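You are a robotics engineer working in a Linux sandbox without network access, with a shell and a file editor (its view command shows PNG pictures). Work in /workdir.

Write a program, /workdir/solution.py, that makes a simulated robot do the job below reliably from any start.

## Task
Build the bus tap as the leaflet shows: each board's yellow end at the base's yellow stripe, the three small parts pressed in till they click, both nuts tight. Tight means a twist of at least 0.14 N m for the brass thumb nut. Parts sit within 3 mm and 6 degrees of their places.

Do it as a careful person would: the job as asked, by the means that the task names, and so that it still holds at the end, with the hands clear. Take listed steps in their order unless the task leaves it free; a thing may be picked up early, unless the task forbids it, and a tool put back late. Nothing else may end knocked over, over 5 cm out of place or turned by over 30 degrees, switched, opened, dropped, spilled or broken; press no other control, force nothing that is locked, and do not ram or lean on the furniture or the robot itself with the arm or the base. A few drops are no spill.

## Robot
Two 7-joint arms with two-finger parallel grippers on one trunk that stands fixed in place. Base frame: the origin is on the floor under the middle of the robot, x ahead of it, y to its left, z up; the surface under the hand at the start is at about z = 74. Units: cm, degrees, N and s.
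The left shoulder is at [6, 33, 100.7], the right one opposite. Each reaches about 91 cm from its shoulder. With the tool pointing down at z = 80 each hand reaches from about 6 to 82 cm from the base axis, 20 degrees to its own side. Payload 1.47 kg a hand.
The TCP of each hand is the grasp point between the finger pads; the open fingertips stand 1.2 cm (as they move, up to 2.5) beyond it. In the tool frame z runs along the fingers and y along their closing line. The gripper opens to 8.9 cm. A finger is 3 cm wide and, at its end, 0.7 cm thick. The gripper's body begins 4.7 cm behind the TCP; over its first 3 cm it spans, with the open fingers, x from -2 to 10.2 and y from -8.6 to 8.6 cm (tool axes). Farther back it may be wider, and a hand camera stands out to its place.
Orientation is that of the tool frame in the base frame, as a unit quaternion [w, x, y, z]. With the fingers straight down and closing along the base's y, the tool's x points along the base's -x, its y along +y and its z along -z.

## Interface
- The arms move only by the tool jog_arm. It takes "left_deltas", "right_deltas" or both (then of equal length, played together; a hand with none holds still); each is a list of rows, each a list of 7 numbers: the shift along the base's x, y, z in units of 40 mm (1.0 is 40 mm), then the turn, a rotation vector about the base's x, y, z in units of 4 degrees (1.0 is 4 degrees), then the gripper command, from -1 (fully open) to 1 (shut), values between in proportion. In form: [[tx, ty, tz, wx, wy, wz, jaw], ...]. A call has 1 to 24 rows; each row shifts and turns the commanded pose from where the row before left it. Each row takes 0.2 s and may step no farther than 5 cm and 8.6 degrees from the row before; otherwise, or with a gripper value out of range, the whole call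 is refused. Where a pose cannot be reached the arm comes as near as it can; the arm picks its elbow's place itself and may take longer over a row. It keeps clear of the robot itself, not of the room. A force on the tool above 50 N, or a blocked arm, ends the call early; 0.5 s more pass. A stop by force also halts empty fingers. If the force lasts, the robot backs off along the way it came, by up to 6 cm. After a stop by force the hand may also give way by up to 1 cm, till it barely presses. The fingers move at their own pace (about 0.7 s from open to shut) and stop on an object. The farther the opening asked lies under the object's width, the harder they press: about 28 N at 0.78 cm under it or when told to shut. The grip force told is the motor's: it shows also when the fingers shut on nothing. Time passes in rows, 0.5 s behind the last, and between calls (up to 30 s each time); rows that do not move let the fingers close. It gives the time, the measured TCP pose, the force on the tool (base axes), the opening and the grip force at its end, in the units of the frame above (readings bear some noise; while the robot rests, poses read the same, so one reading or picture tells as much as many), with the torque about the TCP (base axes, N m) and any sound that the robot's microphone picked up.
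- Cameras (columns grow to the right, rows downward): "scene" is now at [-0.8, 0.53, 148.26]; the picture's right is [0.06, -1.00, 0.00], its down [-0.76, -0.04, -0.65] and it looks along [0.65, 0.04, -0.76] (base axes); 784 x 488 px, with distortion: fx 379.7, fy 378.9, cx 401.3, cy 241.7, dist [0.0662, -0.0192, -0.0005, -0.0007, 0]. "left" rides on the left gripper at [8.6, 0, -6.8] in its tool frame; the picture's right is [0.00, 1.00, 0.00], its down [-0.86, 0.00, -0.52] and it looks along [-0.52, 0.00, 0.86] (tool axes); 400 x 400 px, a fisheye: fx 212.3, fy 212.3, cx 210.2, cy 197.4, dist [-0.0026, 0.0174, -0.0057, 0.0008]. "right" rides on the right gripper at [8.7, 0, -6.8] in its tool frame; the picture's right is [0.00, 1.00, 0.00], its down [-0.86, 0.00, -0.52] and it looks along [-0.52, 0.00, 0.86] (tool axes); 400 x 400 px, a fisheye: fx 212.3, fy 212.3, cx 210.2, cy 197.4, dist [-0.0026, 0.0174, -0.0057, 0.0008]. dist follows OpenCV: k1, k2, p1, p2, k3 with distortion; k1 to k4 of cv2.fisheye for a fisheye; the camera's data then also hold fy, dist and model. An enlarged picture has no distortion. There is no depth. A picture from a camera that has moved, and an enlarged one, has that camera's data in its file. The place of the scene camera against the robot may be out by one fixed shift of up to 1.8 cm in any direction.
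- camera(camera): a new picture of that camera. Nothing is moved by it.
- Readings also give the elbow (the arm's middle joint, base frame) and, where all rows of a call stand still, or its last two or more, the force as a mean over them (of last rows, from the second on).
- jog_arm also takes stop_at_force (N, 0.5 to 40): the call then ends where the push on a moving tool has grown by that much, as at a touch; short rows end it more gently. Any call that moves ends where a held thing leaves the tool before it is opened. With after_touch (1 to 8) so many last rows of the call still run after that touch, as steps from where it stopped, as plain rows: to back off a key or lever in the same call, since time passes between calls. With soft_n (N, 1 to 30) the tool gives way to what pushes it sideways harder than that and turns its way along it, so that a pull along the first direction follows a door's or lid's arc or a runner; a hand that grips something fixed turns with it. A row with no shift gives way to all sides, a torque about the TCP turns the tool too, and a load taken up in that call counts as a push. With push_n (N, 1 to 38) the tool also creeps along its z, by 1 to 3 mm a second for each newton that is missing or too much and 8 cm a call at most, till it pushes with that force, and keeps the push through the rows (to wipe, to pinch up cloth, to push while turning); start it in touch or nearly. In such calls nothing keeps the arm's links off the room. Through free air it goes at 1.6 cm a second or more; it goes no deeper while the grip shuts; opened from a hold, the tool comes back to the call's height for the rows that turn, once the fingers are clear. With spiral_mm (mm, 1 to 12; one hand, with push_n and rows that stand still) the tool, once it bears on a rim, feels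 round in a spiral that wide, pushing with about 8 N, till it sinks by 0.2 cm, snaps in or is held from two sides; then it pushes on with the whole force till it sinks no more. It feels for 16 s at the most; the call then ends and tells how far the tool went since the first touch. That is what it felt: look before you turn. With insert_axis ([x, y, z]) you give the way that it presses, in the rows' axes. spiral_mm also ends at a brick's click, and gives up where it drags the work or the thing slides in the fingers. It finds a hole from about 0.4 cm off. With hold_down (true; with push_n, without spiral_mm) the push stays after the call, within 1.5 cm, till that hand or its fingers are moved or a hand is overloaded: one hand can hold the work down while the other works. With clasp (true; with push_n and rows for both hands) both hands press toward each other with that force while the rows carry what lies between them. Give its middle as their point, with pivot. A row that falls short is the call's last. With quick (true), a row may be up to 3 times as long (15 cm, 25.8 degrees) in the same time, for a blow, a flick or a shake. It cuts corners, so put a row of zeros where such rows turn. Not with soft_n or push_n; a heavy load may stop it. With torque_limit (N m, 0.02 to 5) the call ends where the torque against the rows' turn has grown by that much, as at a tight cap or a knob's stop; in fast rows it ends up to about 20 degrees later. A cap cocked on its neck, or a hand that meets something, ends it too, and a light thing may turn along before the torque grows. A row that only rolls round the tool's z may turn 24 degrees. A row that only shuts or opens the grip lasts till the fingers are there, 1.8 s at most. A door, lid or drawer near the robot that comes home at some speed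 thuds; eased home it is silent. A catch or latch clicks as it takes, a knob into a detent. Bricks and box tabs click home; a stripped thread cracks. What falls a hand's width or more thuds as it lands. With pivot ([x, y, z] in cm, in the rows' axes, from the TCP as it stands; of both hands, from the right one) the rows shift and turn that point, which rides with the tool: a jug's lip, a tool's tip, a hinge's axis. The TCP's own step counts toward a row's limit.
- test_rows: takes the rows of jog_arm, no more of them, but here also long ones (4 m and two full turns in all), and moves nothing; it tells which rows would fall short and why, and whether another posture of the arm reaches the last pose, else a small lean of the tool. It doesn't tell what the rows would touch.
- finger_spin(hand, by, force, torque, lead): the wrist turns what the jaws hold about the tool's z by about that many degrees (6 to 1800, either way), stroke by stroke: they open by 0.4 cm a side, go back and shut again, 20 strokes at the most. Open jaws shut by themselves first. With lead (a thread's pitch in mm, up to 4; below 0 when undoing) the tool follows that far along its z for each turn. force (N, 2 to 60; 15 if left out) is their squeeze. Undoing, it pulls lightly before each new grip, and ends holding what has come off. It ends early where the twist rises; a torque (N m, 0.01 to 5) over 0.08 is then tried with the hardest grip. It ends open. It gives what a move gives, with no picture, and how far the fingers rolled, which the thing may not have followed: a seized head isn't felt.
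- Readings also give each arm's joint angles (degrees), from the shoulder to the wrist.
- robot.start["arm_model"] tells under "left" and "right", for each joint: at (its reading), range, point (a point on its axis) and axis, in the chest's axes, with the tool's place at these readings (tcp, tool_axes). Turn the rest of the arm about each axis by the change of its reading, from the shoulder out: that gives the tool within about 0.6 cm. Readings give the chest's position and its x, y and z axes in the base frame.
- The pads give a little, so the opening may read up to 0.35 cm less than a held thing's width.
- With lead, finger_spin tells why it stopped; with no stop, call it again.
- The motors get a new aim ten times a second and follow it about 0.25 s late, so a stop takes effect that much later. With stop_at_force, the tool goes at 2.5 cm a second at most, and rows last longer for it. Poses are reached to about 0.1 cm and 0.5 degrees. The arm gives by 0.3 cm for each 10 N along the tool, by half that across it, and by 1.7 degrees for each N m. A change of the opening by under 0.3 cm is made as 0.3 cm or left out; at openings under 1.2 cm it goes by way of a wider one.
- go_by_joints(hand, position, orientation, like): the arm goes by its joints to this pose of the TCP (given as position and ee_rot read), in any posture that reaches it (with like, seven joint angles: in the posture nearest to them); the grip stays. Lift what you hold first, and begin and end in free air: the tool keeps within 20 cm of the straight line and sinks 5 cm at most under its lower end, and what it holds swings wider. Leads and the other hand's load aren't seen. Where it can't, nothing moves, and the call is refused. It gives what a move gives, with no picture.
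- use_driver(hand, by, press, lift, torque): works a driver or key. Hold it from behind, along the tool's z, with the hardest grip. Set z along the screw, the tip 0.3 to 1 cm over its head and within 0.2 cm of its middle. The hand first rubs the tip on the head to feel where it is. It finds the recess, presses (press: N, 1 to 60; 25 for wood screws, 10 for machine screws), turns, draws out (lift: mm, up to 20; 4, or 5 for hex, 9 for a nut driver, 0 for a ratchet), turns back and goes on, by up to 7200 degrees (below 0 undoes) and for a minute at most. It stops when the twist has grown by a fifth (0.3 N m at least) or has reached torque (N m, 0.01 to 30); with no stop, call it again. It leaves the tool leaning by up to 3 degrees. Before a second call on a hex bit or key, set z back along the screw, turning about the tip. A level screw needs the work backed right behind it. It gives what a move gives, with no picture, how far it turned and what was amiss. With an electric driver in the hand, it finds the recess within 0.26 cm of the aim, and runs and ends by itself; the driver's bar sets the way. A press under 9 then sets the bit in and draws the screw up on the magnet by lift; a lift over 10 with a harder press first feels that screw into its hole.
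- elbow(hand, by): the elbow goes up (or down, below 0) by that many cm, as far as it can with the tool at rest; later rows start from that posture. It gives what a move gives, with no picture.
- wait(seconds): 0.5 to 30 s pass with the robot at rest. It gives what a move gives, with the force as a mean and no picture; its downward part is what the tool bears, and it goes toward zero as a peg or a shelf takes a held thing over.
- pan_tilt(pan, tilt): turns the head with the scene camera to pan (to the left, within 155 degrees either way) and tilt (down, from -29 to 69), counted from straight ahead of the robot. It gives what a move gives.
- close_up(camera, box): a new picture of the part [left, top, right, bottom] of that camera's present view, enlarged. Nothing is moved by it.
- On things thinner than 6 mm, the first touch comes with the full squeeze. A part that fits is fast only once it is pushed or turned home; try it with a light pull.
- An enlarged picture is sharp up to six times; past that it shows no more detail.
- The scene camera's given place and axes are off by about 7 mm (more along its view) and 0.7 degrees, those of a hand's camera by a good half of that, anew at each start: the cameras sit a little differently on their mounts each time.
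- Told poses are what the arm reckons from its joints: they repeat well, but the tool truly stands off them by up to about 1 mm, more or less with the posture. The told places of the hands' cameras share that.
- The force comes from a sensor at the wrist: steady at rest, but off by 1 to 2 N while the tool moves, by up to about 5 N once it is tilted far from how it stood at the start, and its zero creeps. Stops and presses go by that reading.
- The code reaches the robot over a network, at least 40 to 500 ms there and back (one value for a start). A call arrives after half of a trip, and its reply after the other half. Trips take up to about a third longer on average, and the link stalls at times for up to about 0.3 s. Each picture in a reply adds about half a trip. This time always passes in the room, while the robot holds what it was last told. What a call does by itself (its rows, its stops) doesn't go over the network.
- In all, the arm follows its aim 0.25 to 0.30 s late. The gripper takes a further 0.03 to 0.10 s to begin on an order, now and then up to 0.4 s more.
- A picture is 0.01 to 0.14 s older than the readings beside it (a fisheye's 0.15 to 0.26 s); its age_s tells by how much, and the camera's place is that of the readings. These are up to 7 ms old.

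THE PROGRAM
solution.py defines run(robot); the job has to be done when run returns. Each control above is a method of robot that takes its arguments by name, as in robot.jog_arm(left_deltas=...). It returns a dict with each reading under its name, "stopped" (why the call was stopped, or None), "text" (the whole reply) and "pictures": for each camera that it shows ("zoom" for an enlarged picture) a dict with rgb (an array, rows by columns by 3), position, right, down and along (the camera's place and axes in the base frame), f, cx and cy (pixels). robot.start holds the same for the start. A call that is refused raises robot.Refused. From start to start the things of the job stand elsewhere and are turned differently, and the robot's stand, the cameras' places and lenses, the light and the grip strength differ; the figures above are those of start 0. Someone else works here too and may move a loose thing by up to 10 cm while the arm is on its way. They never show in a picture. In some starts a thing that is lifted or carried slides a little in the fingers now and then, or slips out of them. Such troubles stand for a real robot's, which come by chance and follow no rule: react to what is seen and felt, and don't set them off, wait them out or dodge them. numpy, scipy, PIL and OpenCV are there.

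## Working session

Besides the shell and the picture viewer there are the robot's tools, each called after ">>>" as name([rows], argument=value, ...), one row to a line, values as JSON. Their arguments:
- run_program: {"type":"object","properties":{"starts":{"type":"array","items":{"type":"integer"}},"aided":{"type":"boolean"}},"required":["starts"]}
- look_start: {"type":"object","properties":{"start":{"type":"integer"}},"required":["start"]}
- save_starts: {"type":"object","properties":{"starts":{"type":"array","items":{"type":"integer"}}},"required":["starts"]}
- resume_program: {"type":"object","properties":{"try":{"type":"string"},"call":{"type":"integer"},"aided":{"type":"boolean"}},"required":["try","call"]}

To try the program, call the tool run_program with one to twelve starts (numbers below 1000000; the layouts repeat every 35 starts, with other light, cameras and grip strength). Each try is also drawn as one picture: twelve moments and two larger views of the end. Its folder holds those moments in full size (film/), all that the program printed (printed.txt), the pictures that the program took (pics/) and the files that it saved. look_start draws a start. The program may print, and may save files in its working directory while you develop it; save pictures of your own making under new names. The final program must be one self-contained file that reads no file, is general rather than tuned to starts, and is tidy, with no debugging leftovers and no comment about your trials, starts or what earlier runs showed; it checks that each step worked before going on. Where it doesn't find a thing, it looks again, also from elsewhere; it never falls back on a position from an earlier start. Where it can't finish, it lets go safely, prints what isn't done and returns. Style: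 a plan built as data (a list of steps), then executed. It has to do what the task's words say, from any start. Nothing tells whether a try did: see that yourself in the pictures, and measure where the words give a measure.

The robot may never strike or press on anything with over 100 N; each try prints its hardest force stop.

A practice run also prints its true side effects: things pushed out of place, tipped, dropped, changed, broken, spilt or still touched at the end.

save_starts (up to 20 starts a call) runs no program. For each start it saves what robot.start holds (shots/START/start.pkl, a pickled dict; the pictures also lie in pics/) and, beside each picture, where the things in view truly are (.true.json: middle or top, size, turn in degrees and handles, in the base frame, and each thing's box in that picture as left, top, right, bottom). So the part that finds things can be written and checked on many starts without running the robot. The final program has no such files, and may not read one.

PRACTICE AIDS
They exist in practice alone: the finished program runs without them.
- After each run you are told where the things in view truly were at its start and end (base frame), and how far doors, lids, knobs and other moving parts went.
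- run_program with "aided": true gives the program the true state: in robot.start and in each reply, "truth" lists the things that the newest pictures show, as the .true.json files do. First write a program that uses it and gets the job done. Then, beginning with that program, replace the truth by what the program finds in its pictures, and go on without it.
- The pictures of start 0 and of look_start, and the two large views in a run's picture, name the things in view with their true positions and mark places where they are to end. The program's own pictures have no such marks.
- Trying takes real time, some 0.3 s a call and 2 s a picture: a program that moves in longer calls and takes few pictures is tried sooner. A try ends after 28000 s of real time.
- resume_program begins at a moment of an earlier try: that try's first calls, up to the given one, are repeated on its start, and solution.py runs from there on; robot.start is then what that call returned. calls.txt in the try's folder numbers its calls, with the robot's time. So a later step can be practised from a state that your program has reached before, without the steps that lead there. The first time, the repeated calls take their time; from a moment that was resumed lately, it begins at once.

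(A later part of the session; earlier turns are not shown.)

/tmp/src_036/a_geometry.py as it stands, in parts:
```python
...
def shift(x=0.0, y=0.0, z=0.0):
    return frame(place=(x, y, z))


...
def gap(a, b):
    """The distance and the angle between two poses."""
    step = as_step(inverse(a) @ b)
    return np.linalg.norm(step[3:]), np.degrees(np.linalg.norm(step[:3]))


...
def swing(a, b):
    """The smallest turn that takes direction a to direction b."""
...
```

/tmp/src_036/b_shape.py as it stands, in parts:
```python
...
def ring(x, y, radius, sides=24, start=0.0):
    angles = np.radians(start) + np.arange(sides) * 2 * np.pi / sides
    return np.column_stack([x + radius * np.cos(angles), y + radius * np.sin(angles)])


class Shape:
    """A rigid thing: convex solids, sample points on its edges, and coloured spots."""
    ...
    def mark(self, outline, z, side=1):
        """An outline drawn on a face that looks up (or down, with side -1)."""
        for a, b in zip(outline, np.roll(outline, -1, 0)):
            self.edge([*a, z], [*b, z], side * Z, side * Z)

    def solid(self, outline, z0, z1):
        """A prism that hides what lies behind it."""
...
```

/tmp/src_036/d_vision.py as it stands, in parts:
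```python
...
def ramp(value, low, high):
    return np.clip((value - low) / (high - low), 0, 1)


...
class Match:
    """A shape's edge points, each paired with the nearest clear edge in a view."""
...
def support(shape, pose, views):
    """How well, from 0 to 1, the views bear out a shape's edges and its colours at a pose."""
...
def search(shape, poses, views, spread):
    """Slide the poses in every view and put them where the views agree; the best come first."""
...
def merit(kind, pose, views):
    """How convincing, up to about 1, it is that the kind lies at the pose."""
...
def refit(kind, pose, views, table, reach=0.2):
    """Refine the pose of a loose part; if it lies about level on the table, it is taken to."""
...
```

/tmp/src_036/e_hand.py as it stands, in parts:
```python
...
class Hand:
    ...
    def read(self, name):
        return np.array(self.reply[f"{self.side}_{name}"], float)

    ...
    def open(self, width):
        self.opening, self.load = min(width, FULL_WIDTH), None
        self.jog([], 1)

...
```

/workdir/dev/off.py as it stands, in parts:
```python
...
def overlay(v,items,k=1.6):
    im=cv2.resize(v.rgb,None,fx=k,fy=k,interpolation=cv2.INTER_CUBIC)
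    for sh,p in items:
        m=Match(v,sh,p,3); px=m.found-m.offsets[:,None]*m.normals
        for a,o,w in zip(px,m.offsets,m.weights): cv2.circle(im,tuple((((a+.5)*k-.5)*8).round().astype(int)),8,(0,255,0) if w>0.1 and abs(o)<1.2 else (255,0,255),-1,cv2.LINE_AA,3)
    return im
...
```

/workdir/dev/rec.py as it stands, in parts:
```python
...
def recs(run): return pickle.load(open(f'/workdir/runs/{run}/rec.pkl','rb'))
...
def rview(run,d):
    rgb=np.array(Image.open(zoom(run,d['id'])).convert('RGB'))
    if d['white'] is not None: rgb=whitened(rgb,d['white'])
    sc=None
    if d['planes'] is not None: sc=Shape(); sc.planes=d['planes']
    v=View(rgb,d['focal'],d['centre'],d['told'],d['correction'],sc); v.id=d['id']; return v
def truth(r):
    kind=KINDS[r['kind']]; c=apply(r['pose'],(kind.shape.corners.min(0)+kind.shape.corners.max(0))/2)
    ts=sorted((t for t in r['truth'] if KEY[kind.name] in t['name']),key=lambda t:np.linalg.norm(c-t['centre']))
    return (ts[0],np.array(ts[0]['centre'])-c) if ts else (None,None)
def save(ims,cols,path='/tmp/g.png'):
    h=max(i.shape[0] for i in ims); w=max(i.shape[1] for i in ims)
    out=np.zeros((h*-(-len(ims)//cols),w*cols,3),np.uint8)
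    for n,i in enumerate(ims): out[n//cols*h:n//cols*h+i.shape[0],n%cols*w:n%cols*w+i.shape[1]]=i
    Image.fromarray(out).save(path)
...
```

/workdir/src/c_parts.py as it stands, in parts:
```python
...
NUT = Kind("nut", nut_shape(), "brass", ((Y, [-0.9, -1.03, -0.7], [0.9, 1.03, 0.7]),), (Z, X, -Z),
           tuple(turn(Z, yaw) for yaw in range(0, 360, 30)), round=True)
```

```bash
cd /workdir; for s in 32 19 27 28; do echo "== $s"; grep -E "TIP|=====|Trouble|pick|inspect|put_down|TROUBLE" runs/037_start$s/log.txt | cut -c1-230 | head -40; done
```

```text
== 32
[40 t70 r101] ===== tip
[48 t83 r122] TIP nut [0. 0. 1.] [0.98 0.   0.2 ] 1.6176576444814175 0.43315656045138085 2.06 [71.27 15.67 76.76] yaw89 tilt60 [46.1  37.9  76.98] yaw135 tilt19
[54 t100 r142]    merit pick 54 0.84 [0.81 0.89] [71.32 14.12 74.89]/[89.   0.2 -0. ]   TRUE d[-0.02  0.18  0.01] yaw114.0 tilt0
[61 t110 r154]   picked 2.04 offset [-0.05  0.   -0.03] [   8.   61.  -17.   68.   78.   82. -128.]
[73 t133 r189] TIPPED [45.   39.   75.17]/[135.  -78.7   0. ] [45.41 38.99 75.  ]/[-40.7 -89.9 175.6]
[73 t133 r190] TIP nut [1. 0. 0.] [ 0.34  0.   -0.94] 2.821511736343467 0.3161102373418321 2.06 [44.48 39.93 76.9 ] yaw135 tilt35 [45.94 38.06 76.99] yaw135 tilt35
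[78 t144 r202]    merit pick 78 0.80 [0.91 0.56] [45.47 39.   75.  ]/[-44.8 -89.9 179.8]   TRUE d[-0.07  0.   -0.  ] yaw-135.0 tilt90
[84 t153 r214]   picked 2.04 offset [-0.01  0.    0.03] [  68.  -44. -105.  155.  -35.   12.  -53.]
[96 t176 r251] TIPPED [45.   39.   75.09]/[-45.  -19.8 180. ] [45.03 38.86 74.68]/[-171.7   -0.1 -179.9]
[101 t185 r266] ===== fetch
[113 t201 r294]    merit pick 113 0.78 [0.78 0.76] [45.09 38.92 74.49]/[59.8 -0.2  0.1] 
[120 t211 r306]   picked 1.99 offset [ 0.03  0.   -0.11] [ 30.   6. -38. 144.   7.  31.  47.]
== 19
[39 t74 r104] ===== tip
[47 t88 r126] TIP nut [0. 0. 1.] [0.98 0.   0.2 ] 1.4584543550573421 0.6145317057839618 2.06 [72.44  5.92 77.04] yaw-121 tilt55 [48.   22.78 77.  ] yaw-90 tilt24
[52 t100 r142]    merit pick 52 0.91 [0.88 0.98] [73.24  7.19 74.93]/[-120.5   -0.1    0.1]   TRUE d[-0.04 -0.09 -0.03] yaw40.0 tilt0
[59 t111 r156]   picked 2.0 offset [ 0.    0.   -0.01] [ 57.  88. -66.  40.  14.  73.  95.]
[71 t134 r194] TIPPED [48.   21.   75.17]/[-90.  -78.7  -0. ] [48.1  21.21 75.07]/[-119.3  -89.9   29.4]
[71 t134 r194] TIP nut [1. 0. 0.] [ 0.34  0.   -0.94] 0.6898411764342034 0.2378255690088752 2.06 [48.11 19.84 76.76] yaw-90 tilt55 [48.8  21.8  76.95] yaw-135 tilt15
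[77 t148 r211]    merit pick 77 0.69 [0.86 0.3 ] [48.11 21.28 75.07]/[-90.4 -89.9   0.1]   TRUE d[-0.01 -0.08 -0.07] yaw0.0 tilt90
[84 t158 r225]   picked 2.0 offset [-0.09  0.   -0.06] [ 92.  66. -65. 109.  11.  69. 112.]
[96 t182 r268] TIPPED [48.   21.   75.09]/[ 45.  -19.8 180. ] [48.13 21.07 74.74]/[   2.1   -0.4 -180. ]
[100 t188 r277] ===== fetch
[112 t211 r311]    merit pick 112 0.88 [0.82 1.  ] [48.12 21.1  74.72]/[-98.7  -0.  180. ]   TRUE d[-0.02 -0.1  -0.02] yaw-121.0 tilt180
[118 t220 r322]   picked 2.04 offset [-0.    0.    0.03] [ 77.  28. -50. 127. -10.  46. 118.]
[136 t258 r373]    merit pick 136 0.76 [0.9  0.44] [48.41 21.62 75.  ]/[ 87.2 -89.6  -0.1]   TRUE d[-0.01 -0.12  0.  ] yaw177.0 tilt90
[141 t267 r381]   picked 2.0 offset [ 0.02  0.   -0.02] [ 84.  51. -53. 112.  -8.  64. 125.]
[158 t300 r436]    merit pick 158 0.89 [0.94 0.76] [48.65 21.99 74.71]/[-137.6    0.1   -0.1]   TRUE d[-0.05  0.01 -0.01] yaw61.0 tilt0
[165 t311 r452]   picked 2.0 offset [-0.01  0.    0.01] [ 78.  28. -64. 132.  39.  42.  30.]
== 27
[39 t77 r106] ===== tip
[46 t89 r125] TIP purple plug [0. 1. 0.] [0. 0. 1.] 1.263387970488271 0.050000000000000044 2.0 [51.71 15.97 77.1 ] yaw-174 tilt1 [39.   24.   76.78] yaw-135 tilt0
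[51 t98 r136]    merit pick 51 0.63 [0.48 0.96] [51.8  15.92 75.05]/[ 4.8 -0.4 90.4]   TRUE d[ 0.    0.17 -0.25] yaw5.0 tilt90
[56 t107 r147]   picked 2.01 offset [-0.01  0.    0.02] [ 75.  33. -57. 122.  39.  46.  -2.]
[68 t129 r179] TIPPED [39.   24.   74.73]/[45.  0. 90.] [38.85 24.   74.75]/[45.5  0.4 88.3]
[68 t129 r180] TIP purple plug [0. 1. 0.] [0. 0. 1.] 2.0266143958338456 0.5697965141364016 2.0 [40.2  22.7  76.76] yaw-45 tilt58 [40.38 25.38 77.03] yaw-135 tilt30
[74 t147 r200]    merit pick 74 0.76 [0.7  0.91] [38.86 24.09 74.75]/[45.2  0.4 88.3]   TRUE d[ 0.14  0.1  -0.15] yaw46.0 tilt90
[81 t158 r213]   picked 2.01 offset [-0.02  0.    0.01] [ 78.  69. -65.  99.  24. 101. 130.]
[94 t187 r257] TIPPED [39.  24.  75.1]/[-45.   0.  -0.] [38.92 23.91 75.11]/[134.4   0.6  -0.1]
[94 t187 r259] TIP purple plug [0. 0. 1.] [1. 0. 0.] 1.4822368969622803 0.32159143337951346 1.3 [40.02 22.78 77.05] yaw134 tilt29 [39.   22.08 76.68] yaw-90 tilt60
[99 t198 r275]    merit pick 99 0.62 [0.48 0.93] [39.08 23.8  75.11]/[-46.3  -0.6   0.1]   TRUE d[-0.08  0.3  -0.1 ] yaw-44.0 tilt0
[106 t210 r289]   picked 1.33 offset [-0.    0.   -0.06] [ 152.  -27. -126.  126.  -32.   72.    1.]
[119 t240 r337] TIPPED [39.   24.   75.08]/[ 90. -90.   0.] [38.91 24.07 75.13]/[ 63.2 -89.2  29.1]
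[119 t240 r337] TIP purple plug [1. 0. 0.] [ 0.34  0.   -0.94] 1.7116017524564198 0.3395377142191278 1.3 [38.88 25.19 76.86] yaw93 tilt56 [39.9  24.9  76.97] yaw-135 tilt15
[124 t252 r351]    merit pick 124 0.75 [0.66 0.98] [38.87 24.07 75.13]/[ 61.4 -89.2  29.3]   TRUE d[ 0.13  0.12 -0.13] yaw91.0 tilt90
[131 t264 r363]   picked 1.33 offset [-0.07  0.   -0.08] [ 126.  -15. -142.  147.   56.   56. -152.]
[144 t293 r407] TIPPED [39.   24.   75.35]/[ 45.  -19.8 180. ] [39.06 24.12 75.06]/[-135.1    1.  -178.9]
[148 t300 r417] ===== fetch
[160 t322 r449]    merit pick 160 0.81 [0.72 1.  ] [38.99 24.1  75.06]/[  44.8    0.3 -179.9]   TRUE d[ 0.11  0.2  -0.07] yaw45.0 tilt180
[164 t329 r460]   picked 1.29 offset [ 0.05  0.   -0.  ] [ 21.  11. -19. 136.  29.  60.  25.]
[183 t374 r533]    merit pick 183 0.79 [0.72 0.94] [39.1  24.8  75.04]/[ 66.3  89.8 150.5]   TRUE d[-0.   -0.01 -0.04] yaw91.0 tilt90
[190 t386 r550]   picked 1.29 offset [-0.03  0.   -0.03] [ 32.  31.  10. 120. -40.  86. 163.]
[207 t422 r617]    merit pick 207 0.67 [0.53 1.  ] [38.98 24.64 75.17]/[-135.2    0.1    1.3]   TRUE d[ 0.02  0.06 -0.16] yaw45.0 tilt0
[214 t434 r635]   picked 1.33 offset [ 0.01  0.   -0.04] [ 29.  -6. -16. 156.  -2.  29.  60.]
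== 28
[37 t76 r102] ===== tip
[45 t91 r125] TIP nut [0. 0. 1.] [0.98 0.   0.2 ] 1.4267637997176765 0.43315656045138085 2.06 [71.91  7.48 76.71] yaw92 tilt60 [46.1  34.1  76.91] yaw-135 tilt19
[51 t109 r143]    merit pick 51 0.85 [0.85 0.86] [71.99  5.83 74.82]/[91.6  0.1 -0.2]   TRUE d[0.01 0.17 0.08] yaw0.0 tilt0
[56 t117 r153]   picked 2.05 offset [0.03 0.   0.16] [  11.   60.   -8.   70.   76.   69. -124.]
[69 t146 r199] TIPPED [45.   33.   75.11]/[-135.   -78.7    0. ] [45.14 33.39 74.91]/[ 65.  -89.9 159.6]
[69 t146 r201] TIP nut [1. 0. 0.] [ 0.34  0.   -0.94] 1.8772089889714305 0.3161102373418321 2.06 [44.19 32.46 76.8 ] yaw45 tilt35 [45.   31.67 76.92] yaw-90 tilt35
[74 t160 r216]    merit pick 74 0.65 [0.72 0.49] [45.38 33.53 74.91]/[ 45.  -89.9 178.7]   TRUE d[-0.18 -0.23  0.09] yaw135.0 tilt90
[79 t168 r225]   picked 2.0 offset [0.12 0.   0.16] [100. -12. -92. 154. -90.  38. -49.]
[92 t198 r284] TIPPED [45.   33.   75.03]/[ -90.   -19.8 -180. ] [44.76 32.68 74.82]/[ 34.6  -0.2 179.8]
[97 t210 r300] ===== fetch
[109 t229 r324]    merit pick 109 0.71 [0.77 0.57] [44.85 32.62 74.42]/[45.2 -0.   0.1]   TRUE d[-0.05 -0.12  0.28] yaw10.0 tilt180
[113 t236 r331]   picked 2.05 offset [-0.02  0.   -0.05] [ 25.   4. -24. 146.   4.  30.  44.]
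    self.put_down(hand, Planner(self.space, [hand], hand.load.kind).refuge(hand))
  File "solution.py", line 1768, in put_down
    raise Trouble(f"the {name} slipped out of the fingers")
<run_path>.Trouble: the nut slipped out of the fingers
```

```bash
cd /workdir; cat dev/rec.py; cat /tmp/nut2.py | head -50; sed -n '/===== fetch/,$p' runs/037_start32/log.txt | cut -c1-220 | head -30; sed -n '/===== fetch/,$p' runs/037_start28/log.txt | cut -c1-220 | head -20
```

```text
exec(open('/workdir/dev/off.py').read())
from PIL import Image
KINDS={k.name:k for k in (BASE,BLACK,GREEN,BROWN,BLUE,RED,PURPLE,BAR,NUT)}
KEY={'base':'tap base','black board':'black int','green board':'green dri','brown board':'brown','blue module':'blue trans','red module':'red iso','purple plug':'purple','spacer':'spacer bar','nut':'thumb nut'}
def recs(run): return pickle.load(open(f'/workdir/runs/{run}/rec.pkl','rb'))
def zoom(run,call):
    calls=[int(l.split()[0]) for l in open(f'/workdir/runs/{run}/calls.txt') if 'close_up' in l]
    files=sorted(glob.glob(f'/workdir/runs/{run}/pics/*zoom.png'),key=lambda f:int(f.split('/')[-1].split('_')[0]))
    return files[calls.index(call)]
def rview(run,d):
    rgb=np.array(Image.open(zoom(run,d['id'])).convert('RGB'))
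    if d['white'] is not None: rgb=whitened(rgb,d['white'])
    sc=None
    if d['planes'] is not None: sc=Shape(); sc.planes=d['planes']
    v=View(rgb,d['focal'],d['centre'],d['told'],d['correction'],sc); v.id=d['id']; return v
def truth(r):
    kind=KINDS[r['kind']]; c=apply(r['pose'],(kind.shape.corners.min(0)+kind.shape.corners.max(0))/2)
    ts=sorted((t for t in r['truth'] if KEY[kind.name] in t['name']),key=lambda t:np.linalg.norm(c-t['centre']))
    return (ts[0],np.array(ts[0]['centre'])-c) if ts else (None,None)
def save(ims,cols,path='/tmp/g.png'):
    h=max(i.shape[0] for i in ims); w=max(i.shape[1] for i in ims)
    out=np.zeros((h*-(-len(ims)//cols),w*cols,3),np.uint8)
    for n,i in enumerate(ims): out[n//cols*h:n//cols*h+i.shape[0],n%cols*w:n%cols*w+i.shape[1]]=i
    Image.fromarray(out).save(path)
import json
class Fake:
    def __init__(s,n): s.start=pickle.load(open(f'/workdir/shots/{n}/start.pkl','rb'))
def hands_of(n): r=Fake(n); return [Hand(r,s) for s in('left','right')]
def scene(run,call,like):
    f=zoom(run,call); j=json.load(open(f[:-3]+'json'))
    return View(whitened(np.array(Image.open(f).convert('RGB')),like['white']),j['f'],(j['cx'],j['cy']),told_pose(j),like['correction'])
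import pickle,numpy as np
np.set_printoptions(precision=2,suppress=True)
R=pickle.load(open('/tmp/nut.pkl','rb'))
for w in sorted({r[0] for r in R}):
    T=[r for r in R if r[0]==w and r[5] is not None and np.linalg.norm(r[5])<1.5]; F=[r for r in R if r[0]==w and not any(r is t for t in T)]
    print(w,len(T),'merit pct',np.percentile([r[3] for r in T],[0,5,25,50]),'old err',np.mean([r[4] for r in T],0),np.std([r[4] for r in T],0),'new',np.mean([r[5] for r in T],0),np.std([r[5] for r in T],0))
    print('   wrong tilt',[(r[1][4:],r[2],round(r[3],2),round(r[6]),r[7]) for r in T if abs(r[6]-r[7])>25][:12])
    print('   low',[(r[1][4:],r[2],round(float(r[3]),2)) for r in sorted(T,key=lambda r:r[3])[:4]])
    print('   false',len(F),[(r[1][4:],r[2],round(float(r[3]),2)) for r in sorted(F,key=lambda r:-r[3])[:6]])
[101 t185 r266] ===== fetch
[102 t185 r269]   recognise nut [102] scene 0.93 [0.9  0.99]  [44.8  38.6  74.81]/[ -35.9   -0.  -180. ] 
[105 t188 r273]   recognise nut [105]  0.84 [0.8  0.95]  [45.07 38.76 74.76]/[18.3 -0.   0. ] 
[108 t193 r283]   recognise nut [105, 108]  0.85 [0.74 0.86]  [45.06 38.85 74.49]/[112.7  -0.2  -0.1] 
[108 t193 r283]   plan left FINAL cost 1.20 w2.1 o3.3 gc0.60 [45.06 38.85 76.79] yaw-120 tilt0 -> [60.89  3.71 81.99] yaw91 tilt0 0.6s
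[113 t201 r294]    merit pick 113 0.78 [0.78 0.76] [45.09 38.92 74.49]/[59.8 -0.2  0.1] 
[120 t211 r306]   picked 1.99 offset [ 0.03  0.   -0.11] [ 30.   6. -38. 144.   7.  31.  47.]
[130 t232 r337] end
[97 t210 r300] ===== fetch
[98 t210 r303]   recognise nut [98] scene 0.93 [0.91 0.99]  [44.65 32.33 75.21]/[  65.1   -0.  -180. ]   TRUE d[ 0.15  0.17 -0.51] yaw10.0 tilt180
[101 t215 r308]   recognise nut [101]  0.88 [0.83 0.98]  [44.77 32.54 74.82]/[ 88.6  -8.3 180. ]   TRUE d[ 0.03 -0.04 -0.12] yaw10.0 tilt180
[104 t220 r315]   recognise nut [101, 104]  0.79 [0.74 0.81]  [44.77 32.52 74.42]/[108.1  -0.1   0. ]   TRUE d[ 0.03 -0.02  0.28] yaw10.0 tilt180
[104 t220 r315]   plan left FINAL cost 1.13 w2.1 o3.3 gc0.60 [44.77 32.52 76.72] yaw-134 tilt0 -> [59.83  3.5  81.92] yaw90 tilt0 0.7s
[109 t229 r324]    merit pick 109 0.71 [0.77 0.57] [44.85 32.62 74.42]/[45.2 -0.   0.1]   TRUE d[-0.05 -0.12  0.28] yaw10.0 tilt180
[113 t236 r331]   picked 2.05 offset [-0.02  0.   -0.05] [ 25.   4. -24. 146.   4.  30.  44.]
[115 t238 r333]      jog_arm left {} [42.06, 32.94, 87.42] F [-0.6, -0.1, 0.1] T [0.0, -0.09, 0.01] w 0.0 stopped in row 5 (left hand): the held thing left the tool; the commanded pose is now the   
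[115 t238 r333] !! follow the nut slipped out of the fingers clock: 237.6; left_position: [42.06, 32.94, 87.42]; left_ee_rot: [0.001, 0.925, 0.38, 0.001]; left_contact_force: [-0.6, -0.1, 0.1]; left_wrist_torque: [0.0, -
[115 t238 r333] Traceback (most recent call last):
  File "solution.py", line 2075, in run
    try: _run(_Robot(robot))
         ~~~~^^^^^^^^^^^^^^^
  File "solution.py", line 2117, in _run
    b.finish()
    ~~~~~~~~^^
  File "solution.py", line 1937, in finish
    self.free_hands()
    ~~~~~~~~~~~~~~~^^
  File "solution.py", line 1777, in free_hands
```

```bash
cd /workdir; cat dev/trace.py
```

```text
# ======== dev trace (not part of the final program)
import pickle, time, traceback, sys
from PIL import Image
np.set_printoptions(precision=2, suppress=True, linewidth=200)
_L = open('log.txt', 'w'); _T0 = time.time(); _S = dict(n=0, calls=0, clock=0, truth=[], rec=[], builder=None)
def _say(*a): print(f"[{_S['calls']} t{_S['clock']:.0f} r{time.time()-_T0:.0f}]", *a, file=_L, flush=True)
def _p(p): return f"{p[:3,3]}/{Rotation.from_matrix(p[:3,:3]).as_euler('ZYX',degrees=True).round(1)}" if p is not None else 'None'
def _tp(p):
    s=swing(p[:3,2],-Z); q=s@p
    return f"{p[:3,3]} yaw{np.degrees(np.arctan2(-q[1,0],-q[0,0])):.0f} tilt{angle_between(p[:3,2],-Z):.0f}"
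def _true(kind, pose):
    key = {'base':'tap base','black board':'black int','green board':'green dri','brown board':'brown','blue module':'blue trans','red module':'red iso','purple plug':'purple','spacer':'spacer bar','nut':'thumb nut'}[kind.name]
    c = apply(pose, (kind.shape.corners.min(0)+kind.shape.corners.max(0))/2)
    ts = sorted((t for t in _S['truth'] if key in t['name']), key=lambda t: np.linalg.norm(c-t['centre']))
    return f"  TRUE d{np.array(ts[0]['centre'])-c} yaw{ts[0]['yaw']} tilt{ts[0]['tilt']}" if ts else ''
class _Robot:
    def __init__(s, r): s._r = r; s.start = r.start; s.Refused = r.Refused
    def __getattr__(s, name):
        def call(**k):
            _S['calls'] += 1; r = getattr(s._r, name)(**k); _S['clock'] = r.get('clock', _S['clock'])
            if 'truth' in r and r.get('pictures'): _S['truth'] = r['truth']
            h = 'left' if 'left_deltas' in k or k.get('hand') == 'left' else 'right'
            if name == 'test_rows' and 'short' in r['text']: _say('    TEST', r['text'][:200])
            _S['last'] = r.get('text', '')
            if name in ('jog_arm', 'finger_spin', 'go_by_joints') and (r['stopped'] or r.get('heard') or 'push_n' in k or name == 'finger_spin' or 0):
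                _say('    ', name, h, {a: b for a, b in k.items() if 'deltas' not in a and a not in ('insert_axis','soft_n','hand','position','orientation','like','lead')}, r[h+'_position'], 'F', r[h+'_contact_force'], 'T', r[h+'_wrist_torque'], 'w', r[h+'_width'], (r['stopped'] or '')[:90], r.get('heard') or '', [l for l in r['text'].splitlines() if 'roll' in l] if name == 'finger_spin' else '')
            return r
        return call
def _wrap(owner, name, after=None, before=None):
    f = owner[name] if isinstance(owner, dict) else getattr(owner, name)
    def g(*a, **k):
        m = before(*a, **k) if before else None
        try: r = f(*a, **k)
        except Trouble as t:
            _say('!!', name, t, *((_S['last'][:700].replace(chr(10), '; '),) if name == 'follow' else ())); raise
        except Exception:
            _say('!!!', name, traceback.format_exc()[-600:]); raise
        if after: after(r, m, *a, **k)
        return r
    if isinstance(owner, dict): owner[name] = g
    else: setattr(owner, name, g)
    return g
def _tag(view, m, *a, **k):
    _S['n'] += 1; view.id = _S['calls']
def _keep(what, kind, pose, views, **more):
    _S['rec'].append(dict(what=what, kind=kind.name, pose=pose, call=_S['calls'], truth=_S['truth'], views=[dict(id=v.id, focal=v.focal, centre=v.centre, told=v.told, correction=v.correction, planes=None if v.screen is None else v.screen.planes, white=_S['builder'].head.white if v.size[0] > 400 else None) for v in views], **more))
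    pickle.dump(_S['rec'], open('rec.pkl', 'wb'))
_wrap(Hand, 'look', _tag); _wrap(Head, 'look', _tag)
def _rec(r, m, kind, views, *a):
    _say('  recognise', kind.name, [v.id for v in views], 'scene' if views[0].size[0] > 400 else '', f'{r[0]:.2f}', np.array(support(kind.shape, r[1], views)), f'{lettering(kind, r[1], views):.2f}' if kind.colour in LETTERING else '', _p(r[1]), _true(kind, r[1])); _keep('recognise', kind, r[1], views, place=a[0], table=a[1], spread=a[2])
_wrap(globals(), 'recognise', _rec)
def _cc(r, m, sightings, height=None):
    s = as_step(r[0]); _say('  calibration', np.degrees(s[:3]), s[3:], _p(r[1]), _true(BASE, r[1]))
    for v, p in sightings if height else []:
        e = as_step(inverse(r[1]) @ v.told @ r[0] @ inverse(v.pose) @ p); _say('     ', v.id, np.degrees(e[:3]), e[3:], np.array(support(BASE.shape, p, [v]))); _keep('calibrate', BASE, p, [v])
_wrap(globals(), 'camera_correction', _cc)
_wrap(Planner, 'plan', lambda t, m, *a: _say('  plan', *((t.hand.side, 'FINAL' if t.final else 'stage', f'cost {t.cost:.2f} w{t.grip.width:.1f} o{t.grip.opening:.1f} gc{t.grip.cost:.2f}', _tp(t.start @ t.grip.pose), '->', _tp(t.end @ t.grip.pose)) if t else ('NONE',)), f'{time.time()-m:.1f}s'), lambda *a: time.time())
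_wrap(Builder, 'carry_out', None, lambda b, step: (_S.update(builder=b), _S.pop('seated', 0), _say('=====', step.action.__name__, step.kind.name, np.array(step.place), step.begun)))
_wrap(Bench, 'find_base', lambda r, m, b: _say('table', round(b.table, 2)), lambda b: _S.update(builder=b))
_wrap(Bench, 'check_base', lambda r, m, b: gap(m, b.base)[0] > 0 and _say('  BASE ANEW', _p(m), _p(b.base), _true(BASE, b.base)), lambda b: b.base.copy())
_wrap(Bench, 'seen_from_hand', lambda r, m, b, kind, point, *a: _say('  from hand', np.array(point), [_p(p) for p in r]))
_wrap(Builder, 'pick', lambda r, m, b, t, kind, *a: _say('  picked', t.hand.read('width'), 'offset', as_step(t.hand.load.pose @ t.grip.pose)[3:], t.hand.read('joint angles').round()))
def _ml(r, old, hand, view, *a):
    e = as_step(inverse(old) @ hand.load.pose); k = hand.load.kind; p = hand.pose @ hand.load.pose
    _say('  load', view.id, 'moved', hand.load.pose[:3, 3] - old[:3, 3], np.degrees(old[:3,:3] @ e[:3]).round(1), np.array(support(k.shape, p, [view])), _true(k, p)); _keep('load', k, p, [view], tool=hand.pose, old=old, width=hand.load.width)
_wrap(Hand, 'measure_load', _ml, lambda hand, view, *a: hand.load.pose.copy())
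def _tr(r, old, b, view, board=None, far=False):
    e = as_step(inverse(old) @ b.base); f = as_step(inverse(b.base) @ r)
    v = view.past(b.assembly(without=BASE).moved(b.base))
    _say('  track', view.id, 'far' if far else '', e[3:5], np.degrees(e[2]).round(2), np.array(support(BASE.shape, b.base, [v])), *(('board', f[3:5], np.degrees(f[2]).round(2)) if board else ()), _true(BASE, b.base)); _keep('track', BASE, b.base, [v])
_wrap(Bench, 'track', _tr, lambda b, *a, **k: b.base.copy())
def _lu(r, m, b, hand, step, slot, lift):
    e = inverse(b.base) @ hand.pose @ inverse(r) @ b.base; _S['seated'] = r
    _say('  lined up: off', apply(inverse(frame(b.base[:3,:3])), hand.pose[:3,3] - r[:3,3]) - [0,0,lift], np.degrees(as_step(e)[:3]).round(1), hand.read('joint angles').round())
_wrap(Builder, 'line_up', _lu)
for _n in ('press', 'seek'): _wrap(Hand, _n, lambda r, m, hand, *a, _n=_n: 'seated' in _S and _say('      off', _n, apply(inverse(frame(_S['builder'].base[:3,:3])), hand.pose[:3,3] - _S['seated'][:3,3]), np.degrees(as_step(_S['seated'] @ inverse(hand.pose))[:3]).round(1)))
_wrap(Builder, 'seating', lambda r, m, *a: _say('  seating', round(r, 2)))
_wrap(Hand, 'follow')
_wrap(Hand, 'open', lambda r, m, hand, w: np.linalg.norm(m[1]) > 4 and _say('      opened', hand.pose[:3, 3] - m[0][:3, 3], m[1], hand.read('contact_force')), lambda hand, w: (hand.pose, hand.read('contact_force')))
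_merit = merit
def merit(kind, pose, views):
    r = _merit(kind, pose, views); who = sys._getframe(1).f_code.co_name
    if who in ('pick', 'is_seated', 'sight_base', 'seating'):
        b = _S['builder']; _say('   merit', who, views[0].id, f'{r:.2f}', np.array(support(kind.shape, pose, views)), _p(inverse(b.base) @ pose if 'seat' in who else pose), _true(kind, pose)); _keep(who, kind, pose, views)
    return r
_run = run
def run(robot):
    global plan
    full = plan()
    plan = lambda: full[:LIMIT or None]
    try: _run(_Robot(robot))
    except Exception: _say(traceback.format_exc()); print('CRASH', traceback.format_exc()[-400:])
    _say('end'); print('calls', _S['calls'], 'clock', _S['clock'], 'real', round(time.time()-_T0))
```

```bash
cd /workdir; cat dev/off.py | head -40; cat > /tmp/n3.py <<'EOF'
exec(open('/workdir/dev/rec.py').read())
ims=[]
for run,call in (('037_start32',108),('037_start28',104)):
    r=[r for r in recs(run) if r['what']=='recognise' and r['call']==call][0]
    views=[rview(run,d) for d in r['views']]
    table=r['table']; place=r['place']; kind=NUT
    print(run,'table',table)
    resting = [shift(*place[:2]) @ pose for pose in kind.resting(table, 10)]
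    guesses = []
    for sc, pose in search(kind.shape, resting, views, 1.2):
        if len(guesses) < 4 and all(gap(pose, other)[1] > 25 for other in guesses):
            guesses.append(pose); print(' guess',round(sc,2),pose[:3,3],pose[2,:3])
    for up in (Z,-Z):
        g=shift(*r['pose'][:2,3],table+0.7)@swing(up,Z)
        for dz in (0,-0.3):
          p=refit(kind,shift(z=dz)@g,views,table,0.26)
          print(up,dz,p[:3,3],p[2,:3],round(merit(kind,p,views),3),[np.round(support(kind.shape,p,[v]),2) for v in views])
        for v in views:
            ims.append(overlay(v,kind.shape,p) if 1 else v.rgb)
    ims+= [v.rgb for v in views]
ims=[cv2.resize(np.array(i)[100:300,100:300],(300,300),interpolation=cv2.INTER_CUBIC) for i in ims]
save(ims,6)
EOF
python3 /tmp/n3.py
```

```text
import pickle,time,sys,glob
for f in sorted(glob.glob('/workdir/src/[a-z]_*.py')): exec(open(f).read())
sys.path.insert(0,'/workdir/dev'); from grid import grid
np.set_printoptions(precision=3,suppress=True,linewidth=160)
def load(run): return {s['name']:s for s in pickle.load(open(f'/workdir/runs/{run}/shots.pkl','rb'))}
def tipz(w): return 2.5-5.3+np.sqrt(5.3**2-(w/2-.95)**2)
def fing(w):
    s=Shape(); tip=tipz(w)
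    for k in(-1,1):
        a,b=sorted([k*w/2,k*(w/2+.7)]); s.solid(oblong(-1.5,1.5,a,b),tip-3.9,tip)
        a,b=sorted([k*w/2,k*(w/2+1.4)]); s.solid(oblong(-1.1,1.1,a,b),-5,tip-.7)
    s.solid(oblong(-2,2,-5,5),-12,-4.7)
    return s
def tcp(s): return frame(s['tcp'][1],s['tcp'][0])
def V(s,corr=np.eye(4),extra=None):
    p=s['pic']; sc=fing(s['width']).moved(tcp(s))
    return View(p['rgb'],p['f'],(p['cx'],p['cy']),told_pose(p),corr,sc+extra if extra else sc)
def P(x,y,z,yaw=0): return shift(x,y,z)@turn(Z,yaw)
def show(p): return f"{p[:3,3]} {Rotation.from_matrix(p[:3,:3]).as_euler('ZYX',degrees=True).round(2)}"
def overlay(v,items,k=1.6):
    im=cv2.resize(v.rgb,None,fx=k,fy=k,interpolation=cv2.INTER_CUBIC)
    for sh,p in items:
        m=Match(v,sh,p,3); px=m.found-m.offsets[:,None]*m.normals
        for a,o,w in zip(px,m.offsets,m.weights): cv2.circle(im,tuple((((a+.5)*k-.5)*8).round().astype(int)),8,(0,255,0) if w>0.1 and abs(o)<1.2 else (255,0,255),-1,cv2.LINE_AA,3)
    return im
DOWN=frame(np.diag([-1.,1,-1]))
037_start32 table 74.08567961821564
 guess 0.88 [45.044 38.839 74.569] [-0.  0.  1.]
 guess 0.86 [45.037 38.825 74.659] [ 0.  0. -1.]
 guess 0.66 [44.961 38.783 74.667] [1. 0. 0.]
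 guess 0.66 [45.06  38.821 74.622] [1. 0. 0.]
[0. 0. 1.] 0 [45.091 38.902 74.553] [ 0.146 -0.     0.989] 0.741 [array([0.67, 0.95]), array([0.67, 0.84])]
[0. 0. 1.] -0.3 [45.061 38.855 74.486] [ 0.003 -0.001  1.   ] 0.851 [array([0.64, 0.89]), array([0.83, 0.84])]Traceback (most recent call last):
  File "/tmp/n3.py", line 19, in <module>
    ims.append(overlay(v,kind.shape,p) if 1 else v.rgb)
               ~~~~~~~^^^^^^^^^^^^^^^^
  File "<string>", line 21, in overlay
cv2.error: OpenCV(4.12.0) :-1: error: (-5:Bad argument) in function 'resize'
> Overload resolution failed:
>  - Argument 'fx' can not be treated as a double
>  - Argument 'fx' can not be treated as a double
```

```bash
cd /workdir; sed -i 's/ims.append(overlay(v,kind.shape,p) if 1 else v.rgb)/ims.append(overlay(v,[(kind.shape,p)],2)[200:600,200:600])/; s/ims+= \[v.rgb for v in views\]/ims+=[cv2.resize(v.rgb,None,fx=2,fy=2,interpolation=cv2.INTER_CUBIC)[200:600,200:600] for v in views]/; s/^ims=\[cv2.resize(np.array(i).*$/ims=[cv2.resize(i,(300,300),interpolation=cv2.INTER_AREA) for i in ims]/' /tmp/n3.py; python3 /tmp/n3.py
```

```text
037_start32 table 74.08567961821564
 guess 0.88 [45.044 38.839 74.569] [-0.  0.  1.]
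 guess 0.86 [45.037 38.825 74.659] [ 0.  0. -1.]
 guess 0.66 [44.961 38.783 74.667] [1. 0. 0.]
 guess 0.66 [45.06  38.821 74.622] [1. 0. 0.]
[0. 0. 1.] 0 [45.091 38.902 74.553] [ 0.146 -0.     0.989] 0.741 [array([0.67, 0.95]), array([0.67, 0.84])]
[0. 0. 1.] -0.3 [45.061 38.855 74.486] [ 0.003 -0.001  1.   ] 0.851 [array([0.64, 0.89]), array([0.83, 0.84])]
[-0. -0. -1.] 0 [45.062 38.856 74.776] [ 0.001 -0.003 -1.   ] 0.836 [array([0.67, 0.82]), array([0.82, 0.88])]
[-0. -0. -1.] -0.3 [45.062 38.855 74.774] [ 0.002 -0.001 -1.   ] 0.843 [array([0.66, 0.81]), array([0.82, 0.87])]
037_start28 table 74.02344908628248
 guess 0.86 [44.769 32.526 74.474] [-0.  0.  1.]
 guess 0.83 [44.803 32.506 74.72 ] [ 0.  0. -1.]
 guess 0.67 [44.87  32.416 74.538] [1. 0. 0.]
 guess 0.66 [44.719 32.511 74.504] [1. 0. 0.]
[0. 0. 1.] 0 [44.799 32.584 74.501] [0.155 0.    0.988] 0.756 [array([0.78, 0.99]), array([0.66, 0.67])]
[0. 0. 1.] -0.3 [44.771 32.52  74.426] [0.002 0.    1.   ] 0.79 [array([0.65, 0.96]), array([0.82, 0.66])]
[-0. -0. -1.] 0 [44.766 32.523 74.693] [ 0.002 -0.    -1.   ] 0.767 [array([0.68, 0.88]), array([0.82, 0.7 ])]
[-0. -0. -1.] -0.3 [44.766 32.523 74.694] [ 0.002  0.    -1.   ] 0.765 [array([0.68, 0.87]), array([0.83, 0.7 ])]
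```

View /tmp/g.png

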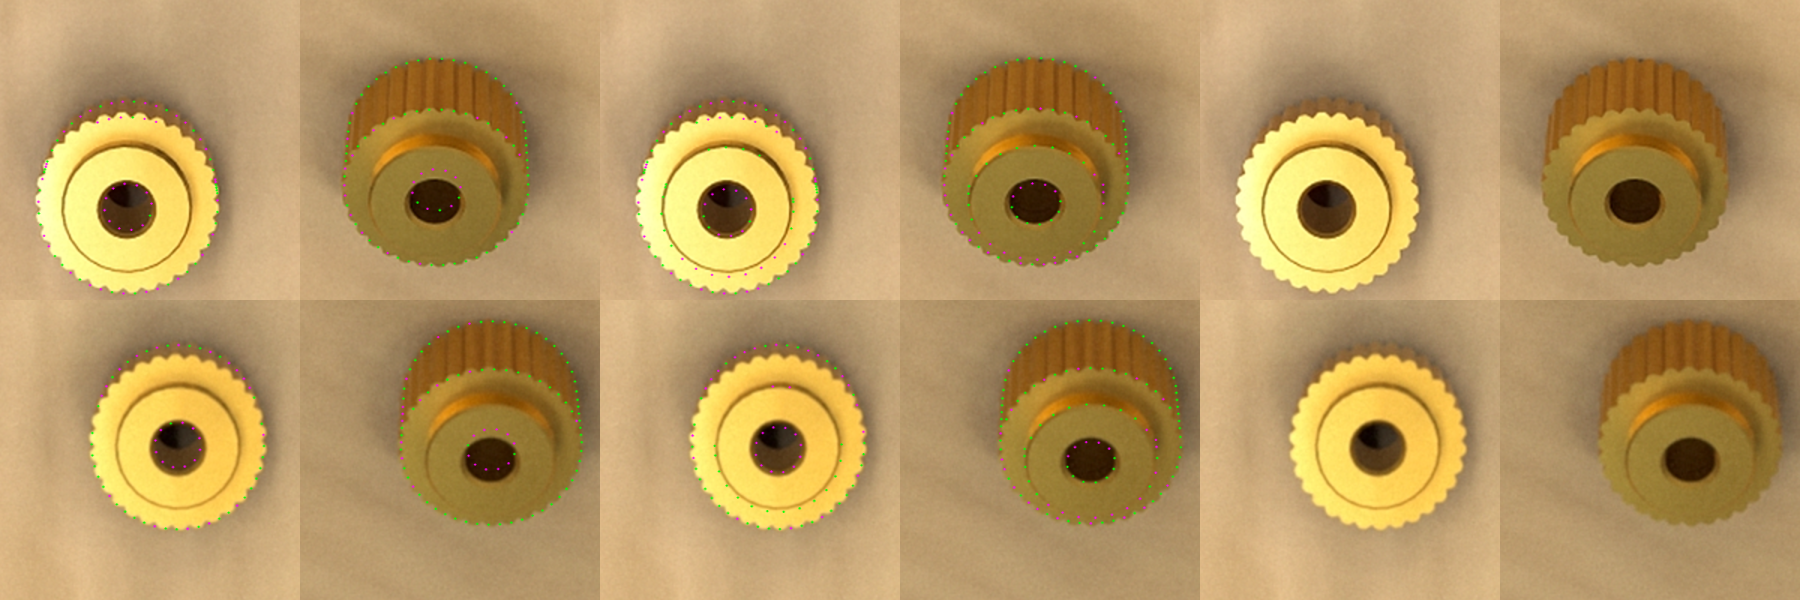

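```bash
cd /workdir; cat > /tmp/n4.py <<'EOF'
exec(open('/workdir/dev/rec.py').read())
import os
data=[]
for run in sorted(os.listdir('runs')):
    if run[:3] not in ('035','036','037') : continue
    for r in recs(run):
        if r['what']=='recognise' and r['kind']=='nut' and len(r['views'])==2:
            t,d=truth(r)
            tilt=t['tilt'] if t and np.linalg.norm(d)<1 else None
            data.append((run,r,tilt))
            print(run,r['call'],tilt,r['pose'][2,2].round(2))
def ringfit(views,pose,radii,zs):
    best=[]
    for rad in radii:
        for z in zs:
            s=Shape(0.1); s.solid(ring(0,0,0.1,8),-.1,.1); s.mark(ring(0,0,rad,32),z,int(np.sign(z)))
            sc=[]
            for v in views:
                m=Match(v,s,pose,3); sc.append(np.mean(ramp(m.weights,0.1,0.3)/(1+(m.offsets/1.5)**2)))
            best.append((round(float(np.mean(sc)),2),round(float(rad),2),round(float(z),2)))
    return sorted(best)[::-1][:2]
for run,r,tilt in data:
    if tilt==180 or (run=='037_start32' and r['call'] in (96,108)):
        views=[rview(run,d) for d in r['views']]
        p=refit(NUT,shift(*r['pose'][:2,3],r['table']+0.7)@swing(-Z,Z),views,r['table'],0.26)
        print(run,r['call'],'collar',ringfit(views,p,np.arange(.62,.8,.02),np.arange(-.85,-.55,.03)),'hole',ringfit(views,p,np.arange(.24,.4,.02),np.arange(-.85,-.55,.03)),'foot',ringfit(views[1:],p,np.arange(.62,.8,.02),[-.4]))
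    elif tilt==0:
        views=[rview(run,d) for d in r['views']]
        print(run,r['call'],'UP hole',ringfit(views,r['pose'],np.arange(.24,.4,.02),np.arange(.6,.8,.03)),'ring',ringfit(views,r['pose'],[0.7],[1.0]))
EOF
python3 /tmp/n4.py
```

```text
035_start27 47 0 1.0
035_start27 73 90 -0.0
035_start27 91 0 1.0
035_start27 118 0 1.0
035_start27 140 90 0.0
036_start19 47 0 1.0
036_start19 78 180 -1.0
036_start19 90 180 -1.0
036_start19 114 180 -1.0
036_start19 135 180 -1.0
036_start19 146 0 1.0
036_start19 157 None 0.28
036_start19 168 None -0.0
036_start19 192 180 -1.0
036_start19 202 0 1.0
036_start19 217 None -0.0
036_start19 233 None 0.16
036_start19 240 None -0.0
036_start19 264 180 -1.0
036_start19 275 0 1.0
036_start19 286 None 0.0
036_start31 48 0 1.0
036_start31 77 90 0.0
036_start31 88 90 0.0
036_start31 111 90 -0.0
036_start31 135 0 1.0
036_start32 48 0 1.0
036_start32 70 0 1.0
036_start32 94 90 0.01
036_start32 120 90 0.0
036_start32 147 180 -1.0
036_start32 157 180 -1.0
036_start32 181 180 -1.0
036_start32 205 180 -1.0
036_start32 216 0 1.0
036_start32 226 None -0.0
036_start32 242 180 -1.0
036_start32 252 0 1.0
036_start32 263 None 0.54
036_start32 273 None -0.01
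036_start32 289 180 -1.0
036_start32 301 0 1.0
036_start32 312 None -0.0
036_start32 325 None 0.44
036_start32 339 None 0.0
036_start32 345 None 0.0
036_start32 351 None 0.0
036_start32 357 None 0.22
036_start32 367 None -0.31
036_start32 384 0 1.0
036_start32 391 None -0.0
036_start32 401 None -0.29
036_start32 407 None 0.23
036_start32 426 180 -1.0
036_start32 432 None 0.13
036_start32 441 180 -1.0
036_start32 447 None 0.0
037_start19 47 0 1.0
037_start19 71 90 0.0
037_start19 96 180 -1.0
037_start19 107 180 -1.0
037_start19 130 90 0.01
037_start19 153 0 1.0
037_start28 45 0 1.0
037_start28 69 90 -0.0
037_start28 92 180 -1.0
037_start28 104 180 1.0
037_start32 48 0 1.0
037_start32 73 90 -0.0
037_start32 96 None -1.0
037_start32 108 None 1.0
035_start27 47 UP hole [(0.67, 0.28, 0.72), (0.67, 0.28, 0.69)] ring [(0.09, 0.7, 1.0)]
035_start27 91 UP hole [(0.96, 0.28, 0.72), (0.96, 0.28, 0.69)] ring [(0.02, 0.7, 1.0)]
035_start27 118 UP hole [(0.96, 0.28, 0.72), (0.94, 0.28, 0.69)] ring [(0.03, 0.7, 1.0)]
036_start19 47 UP hole [(0.91, 0.28, 0.72), (0.91, 0.28, 0.69)] ring [(0.05, 0.7, 1.0)]
036_start19 78 collar [(0.87, 0.72, -0.73), (0.83, 0.72, -0.76)] hole [(0.82, 0.34, -0.7), (0.76, 0.34, -0.67)] foot [(0.47, 0.74, -0.4), (0.43, 0.72, -0.4)]
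036_start19 90 collar [(0.95, 0.7, -0.7), (0.93, 0.7, -0.67)] hole [(0.95, 0.34, -0.7), (0.9, 0.34, -0.73)] foot [(0.42, 0.74, -0.4), (0.37, 0.76, -0.4)]
036_start19 114 collar [(0.95, 0.7, -0.7), (0.92, 0.7, -0.67)] hole [(0.96, 0.34, -0.7), (0.9, 0.34, -0.73)] foot [(0.41, 0.74, -0.4), (0.4, 0.8, -0.4)]
036_start19 135 collar [(0.86, 0.72, -0.73), (0.84, 0.72, -0.7)] hole [(0.8, 0.34, -0.7), (0.76, 0.34, -0.67)] foot [(0.36, 0.76, -0.4), (0.36, 0.74, -0.4)]
036_start19 146 UP hole [(0.59, 0.28, 0.69), (0.58, 0.28, 0.72)] ring [(0.0, 0.7, 1.0)]
036_start19 192 collar [(0.89, 0.7, -0.67), (0.89, 0.7, -0.7)] hole [(0.94, 0.34, -0.7), (0.86, 0.34, -0.67)] foot [(0.41, 0.8, -0.4), (0.41, 0.72, -0.4)]
036_start19 202 UP hole [(0.88, 0.28, 0.72), (0.88, 0.28, 0.69)] ring [(0.0, 0.7, 1.0)]
036_start19 264 collar [(0.87, 0.72, -0.73), (0.86, 0.7, -0.67)] hole [(0.9, 0.34, -0.7), (0.85, 0.34, -0.67)] foot [(0.47, 0.74, -0.4), (0.44, 0.72, -0.4)]
036_start19 275 UP hole [(0.86, 0.28, 0.72), (0.86, 0.28, 0.69)] ring [(0.0, 0.7, 1.0)]
036_start31 48 UP hole [(0.93, 0.28, 0.69), (0.92, 0.28, 0.72)] ring [(0.07, 0.7, 1.0)]
036_start31 135 UP hole [(0.94, 0.28, 0.69), (0.88, 0.28, 0.72)] ring [(0.0, 0.7, 1.0)]
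036_start32 48 UP hole [(0.61, 0.28, 0.72), (0.61, 0.28, 0.69)] ring [(0.06, 0.7, 1.0)]
036_start32 70 UP hole [(0.76, 0.28, 0.69), (0.75, 0.28, 0.72)] ring [(0.01, 0.7, 1.0)]
036_start32 147 collar [(0.81, 0.72, -0.7), (0.78, 0.72, -0.67)] hole [(0.79, 0.34, -0.7), (0.77, 0.34, -0.73)] foot [(0.49, 0.74, -0.4), (0.49, 0.72, -0.4)]
036_start32 157 collar [(0.92, 0.7, -0.7), (0.88, 0.7, -0.67)] hole [(0.95, 0.34, -0.7), (0.92, 0.34, -0.73)] foot [(0.48, 0.74, -0.4), (0.47, 0.72, -0.4)]
036_start32 181 collar [(0.91, 0.7, -0.7), (0.88, 0.7, -0.67)] hole [(0.93, 0.34, -0.7), (0.91, 0.34, -0.73)] foot [(0.5, 0.74, -0.4), (0.5, 0.72, -0.4)]
036_start32 205 collar [(0.88, 0.7, -0.7), (0.84, 0.7, -0.67)] hole [(0.94, 0.34, -0.7), (0.91, 0.34, -0.73)] foot [(0.45, 0.74, -0.4), (0.45, 0.72, -0.4)]
036_start32 216 UP hole [(0.8, 0.28, 0.69), (0.79, 0.28, 0.72)] ring [(0.06, 0.7, 1.0)]
036_start32 242 collar [(0.81, 0.72, -0.67), (0.81, 0.72, -0.7)] hole [(0.83, 0.34, -0.7), (0.8, 0.34, -0.73)] foot [(0.47, 0.74, -0.4), (0.45, 0.76, -0.4)]
036_start32 252 UP hole [(0.89, 0.28, 0.69), (0.84, 0.28, 0.72)] ring [(0.03, 0.7, 1.0)]
036_start32 289 collar [(0.85, 0.72, -0.73), (0.8, 0.72, -0.7)] hole [(0.78, 0.3, -0.64), (0.75, 0.34, -0.7)] foot [(0.48, 0.74, -0.4), (0.47, 0.72, -0.4)]
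036_start32 301 UP hole [(0.86, 0.28, 0.69), (0.81, 0.28, 0.72)] ring [(0.04, 0.7, 1.0)]
036_start32 384 UP hole [(0.7, 0.28, 0.69), (0.69, 0.28, 0.72)] ring [(0.0, 0.7, 1.0)]
036_start32 426 collar [(0.9, 0.7, -0.7), (0.86, 0.7, -0.67)] hole [(0.94, 0.34, -0.7), (0.91, 0.34, -0.73)] foot [(0.49, 0.74, -0.4), (0.48, 0.72, -0.4)]
036_start32 441 collar [(0.91, 0.7, -0.67), (0.85, 0.72, -0.73)] hole [(0.91, 0.34, -0.7), (0.85, 0.34, -0.67)] foot [(0.44, 0.8, -0.4), (0.44, 0.74, -0.4)]
037_start19 47 UP hole [(0.97, 0.28, 0.69), (0.95, 0.28, 0.72)] ring [(0.01, 0.7, 1.0)]
037_start19 96 collar [(0.99, 0.7, -0.67), (0.91, 0.7, -0.7)] hole [(0.89, 0.34, -0.7), (0.86, 0.32, -0.7)] foot [(0.44, 0.8, -0.4), (0.41, 0.74, -0.4)]
037_start19 107 collar [(0.83, 0.72, -0.76), (0.82, 0.72, -0.73)] hole [(0.82, 0.34, -0.7), (0.81, 0.34, -0.73)] foot [(0.48, 0.74, -0.4), (0.48, 0.72, -0.4)]
037_start19 153 UP hole [(0.95, 0.28, 0.69), (0.91, 0.28, 0.72)] ring [(0.0, 0.7, 1.0)]
037_start28 45 UP hole [(0.95, 0.28, 0.69), (0.92, 0.28, 0.72)] ring [(0.02, 0.7, 1.0)]
037_start28 92 collar [(0.84, 0.72, -0.73), (0.82, 0.7, -0.67)] hole [(0.84, 0.32, -0.7), (0.82, 0.32, -0.73)] foot [(0.46, 0.8, -0.4), (0.44, 0.72, -0.4)]
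037_start28 104 collar [(0.74, 0.7, -0.61), (0.72, 0.7, -0.58)] hole [(0.74, 0.34, -0.73), (0.73, 0.32, -0.7)] foot [(0.54, 0.72, -0.4), (0.45, 0.74, -0.4)]
037_start32 48 UP hole [(0.58, 0.28, 0.69), (0.57, 0.28, 0.72)] ring [(0.05, 0.7, 1.0)]
037_start32 96 collar [(0.6, 0.74, -0.67), (0.6, 0.74, -0.7)] hole [(0.66, 0.3, -0.64), (0.61, 0.34, -0.73)] foot [(0.5, 0.72, -0.4), (0.48, 0.74, -0.4)]
037_start32 108 collar [(0.71, 0.72, -0.67), (0.7, 0.72, -0.64)] hole [(0.66, 0.34, -0.58), (0.65, 0.32, -0.61)] foot [(0.52, 0.72, -0.4), (0.42, 0.7, -0.4)]
```

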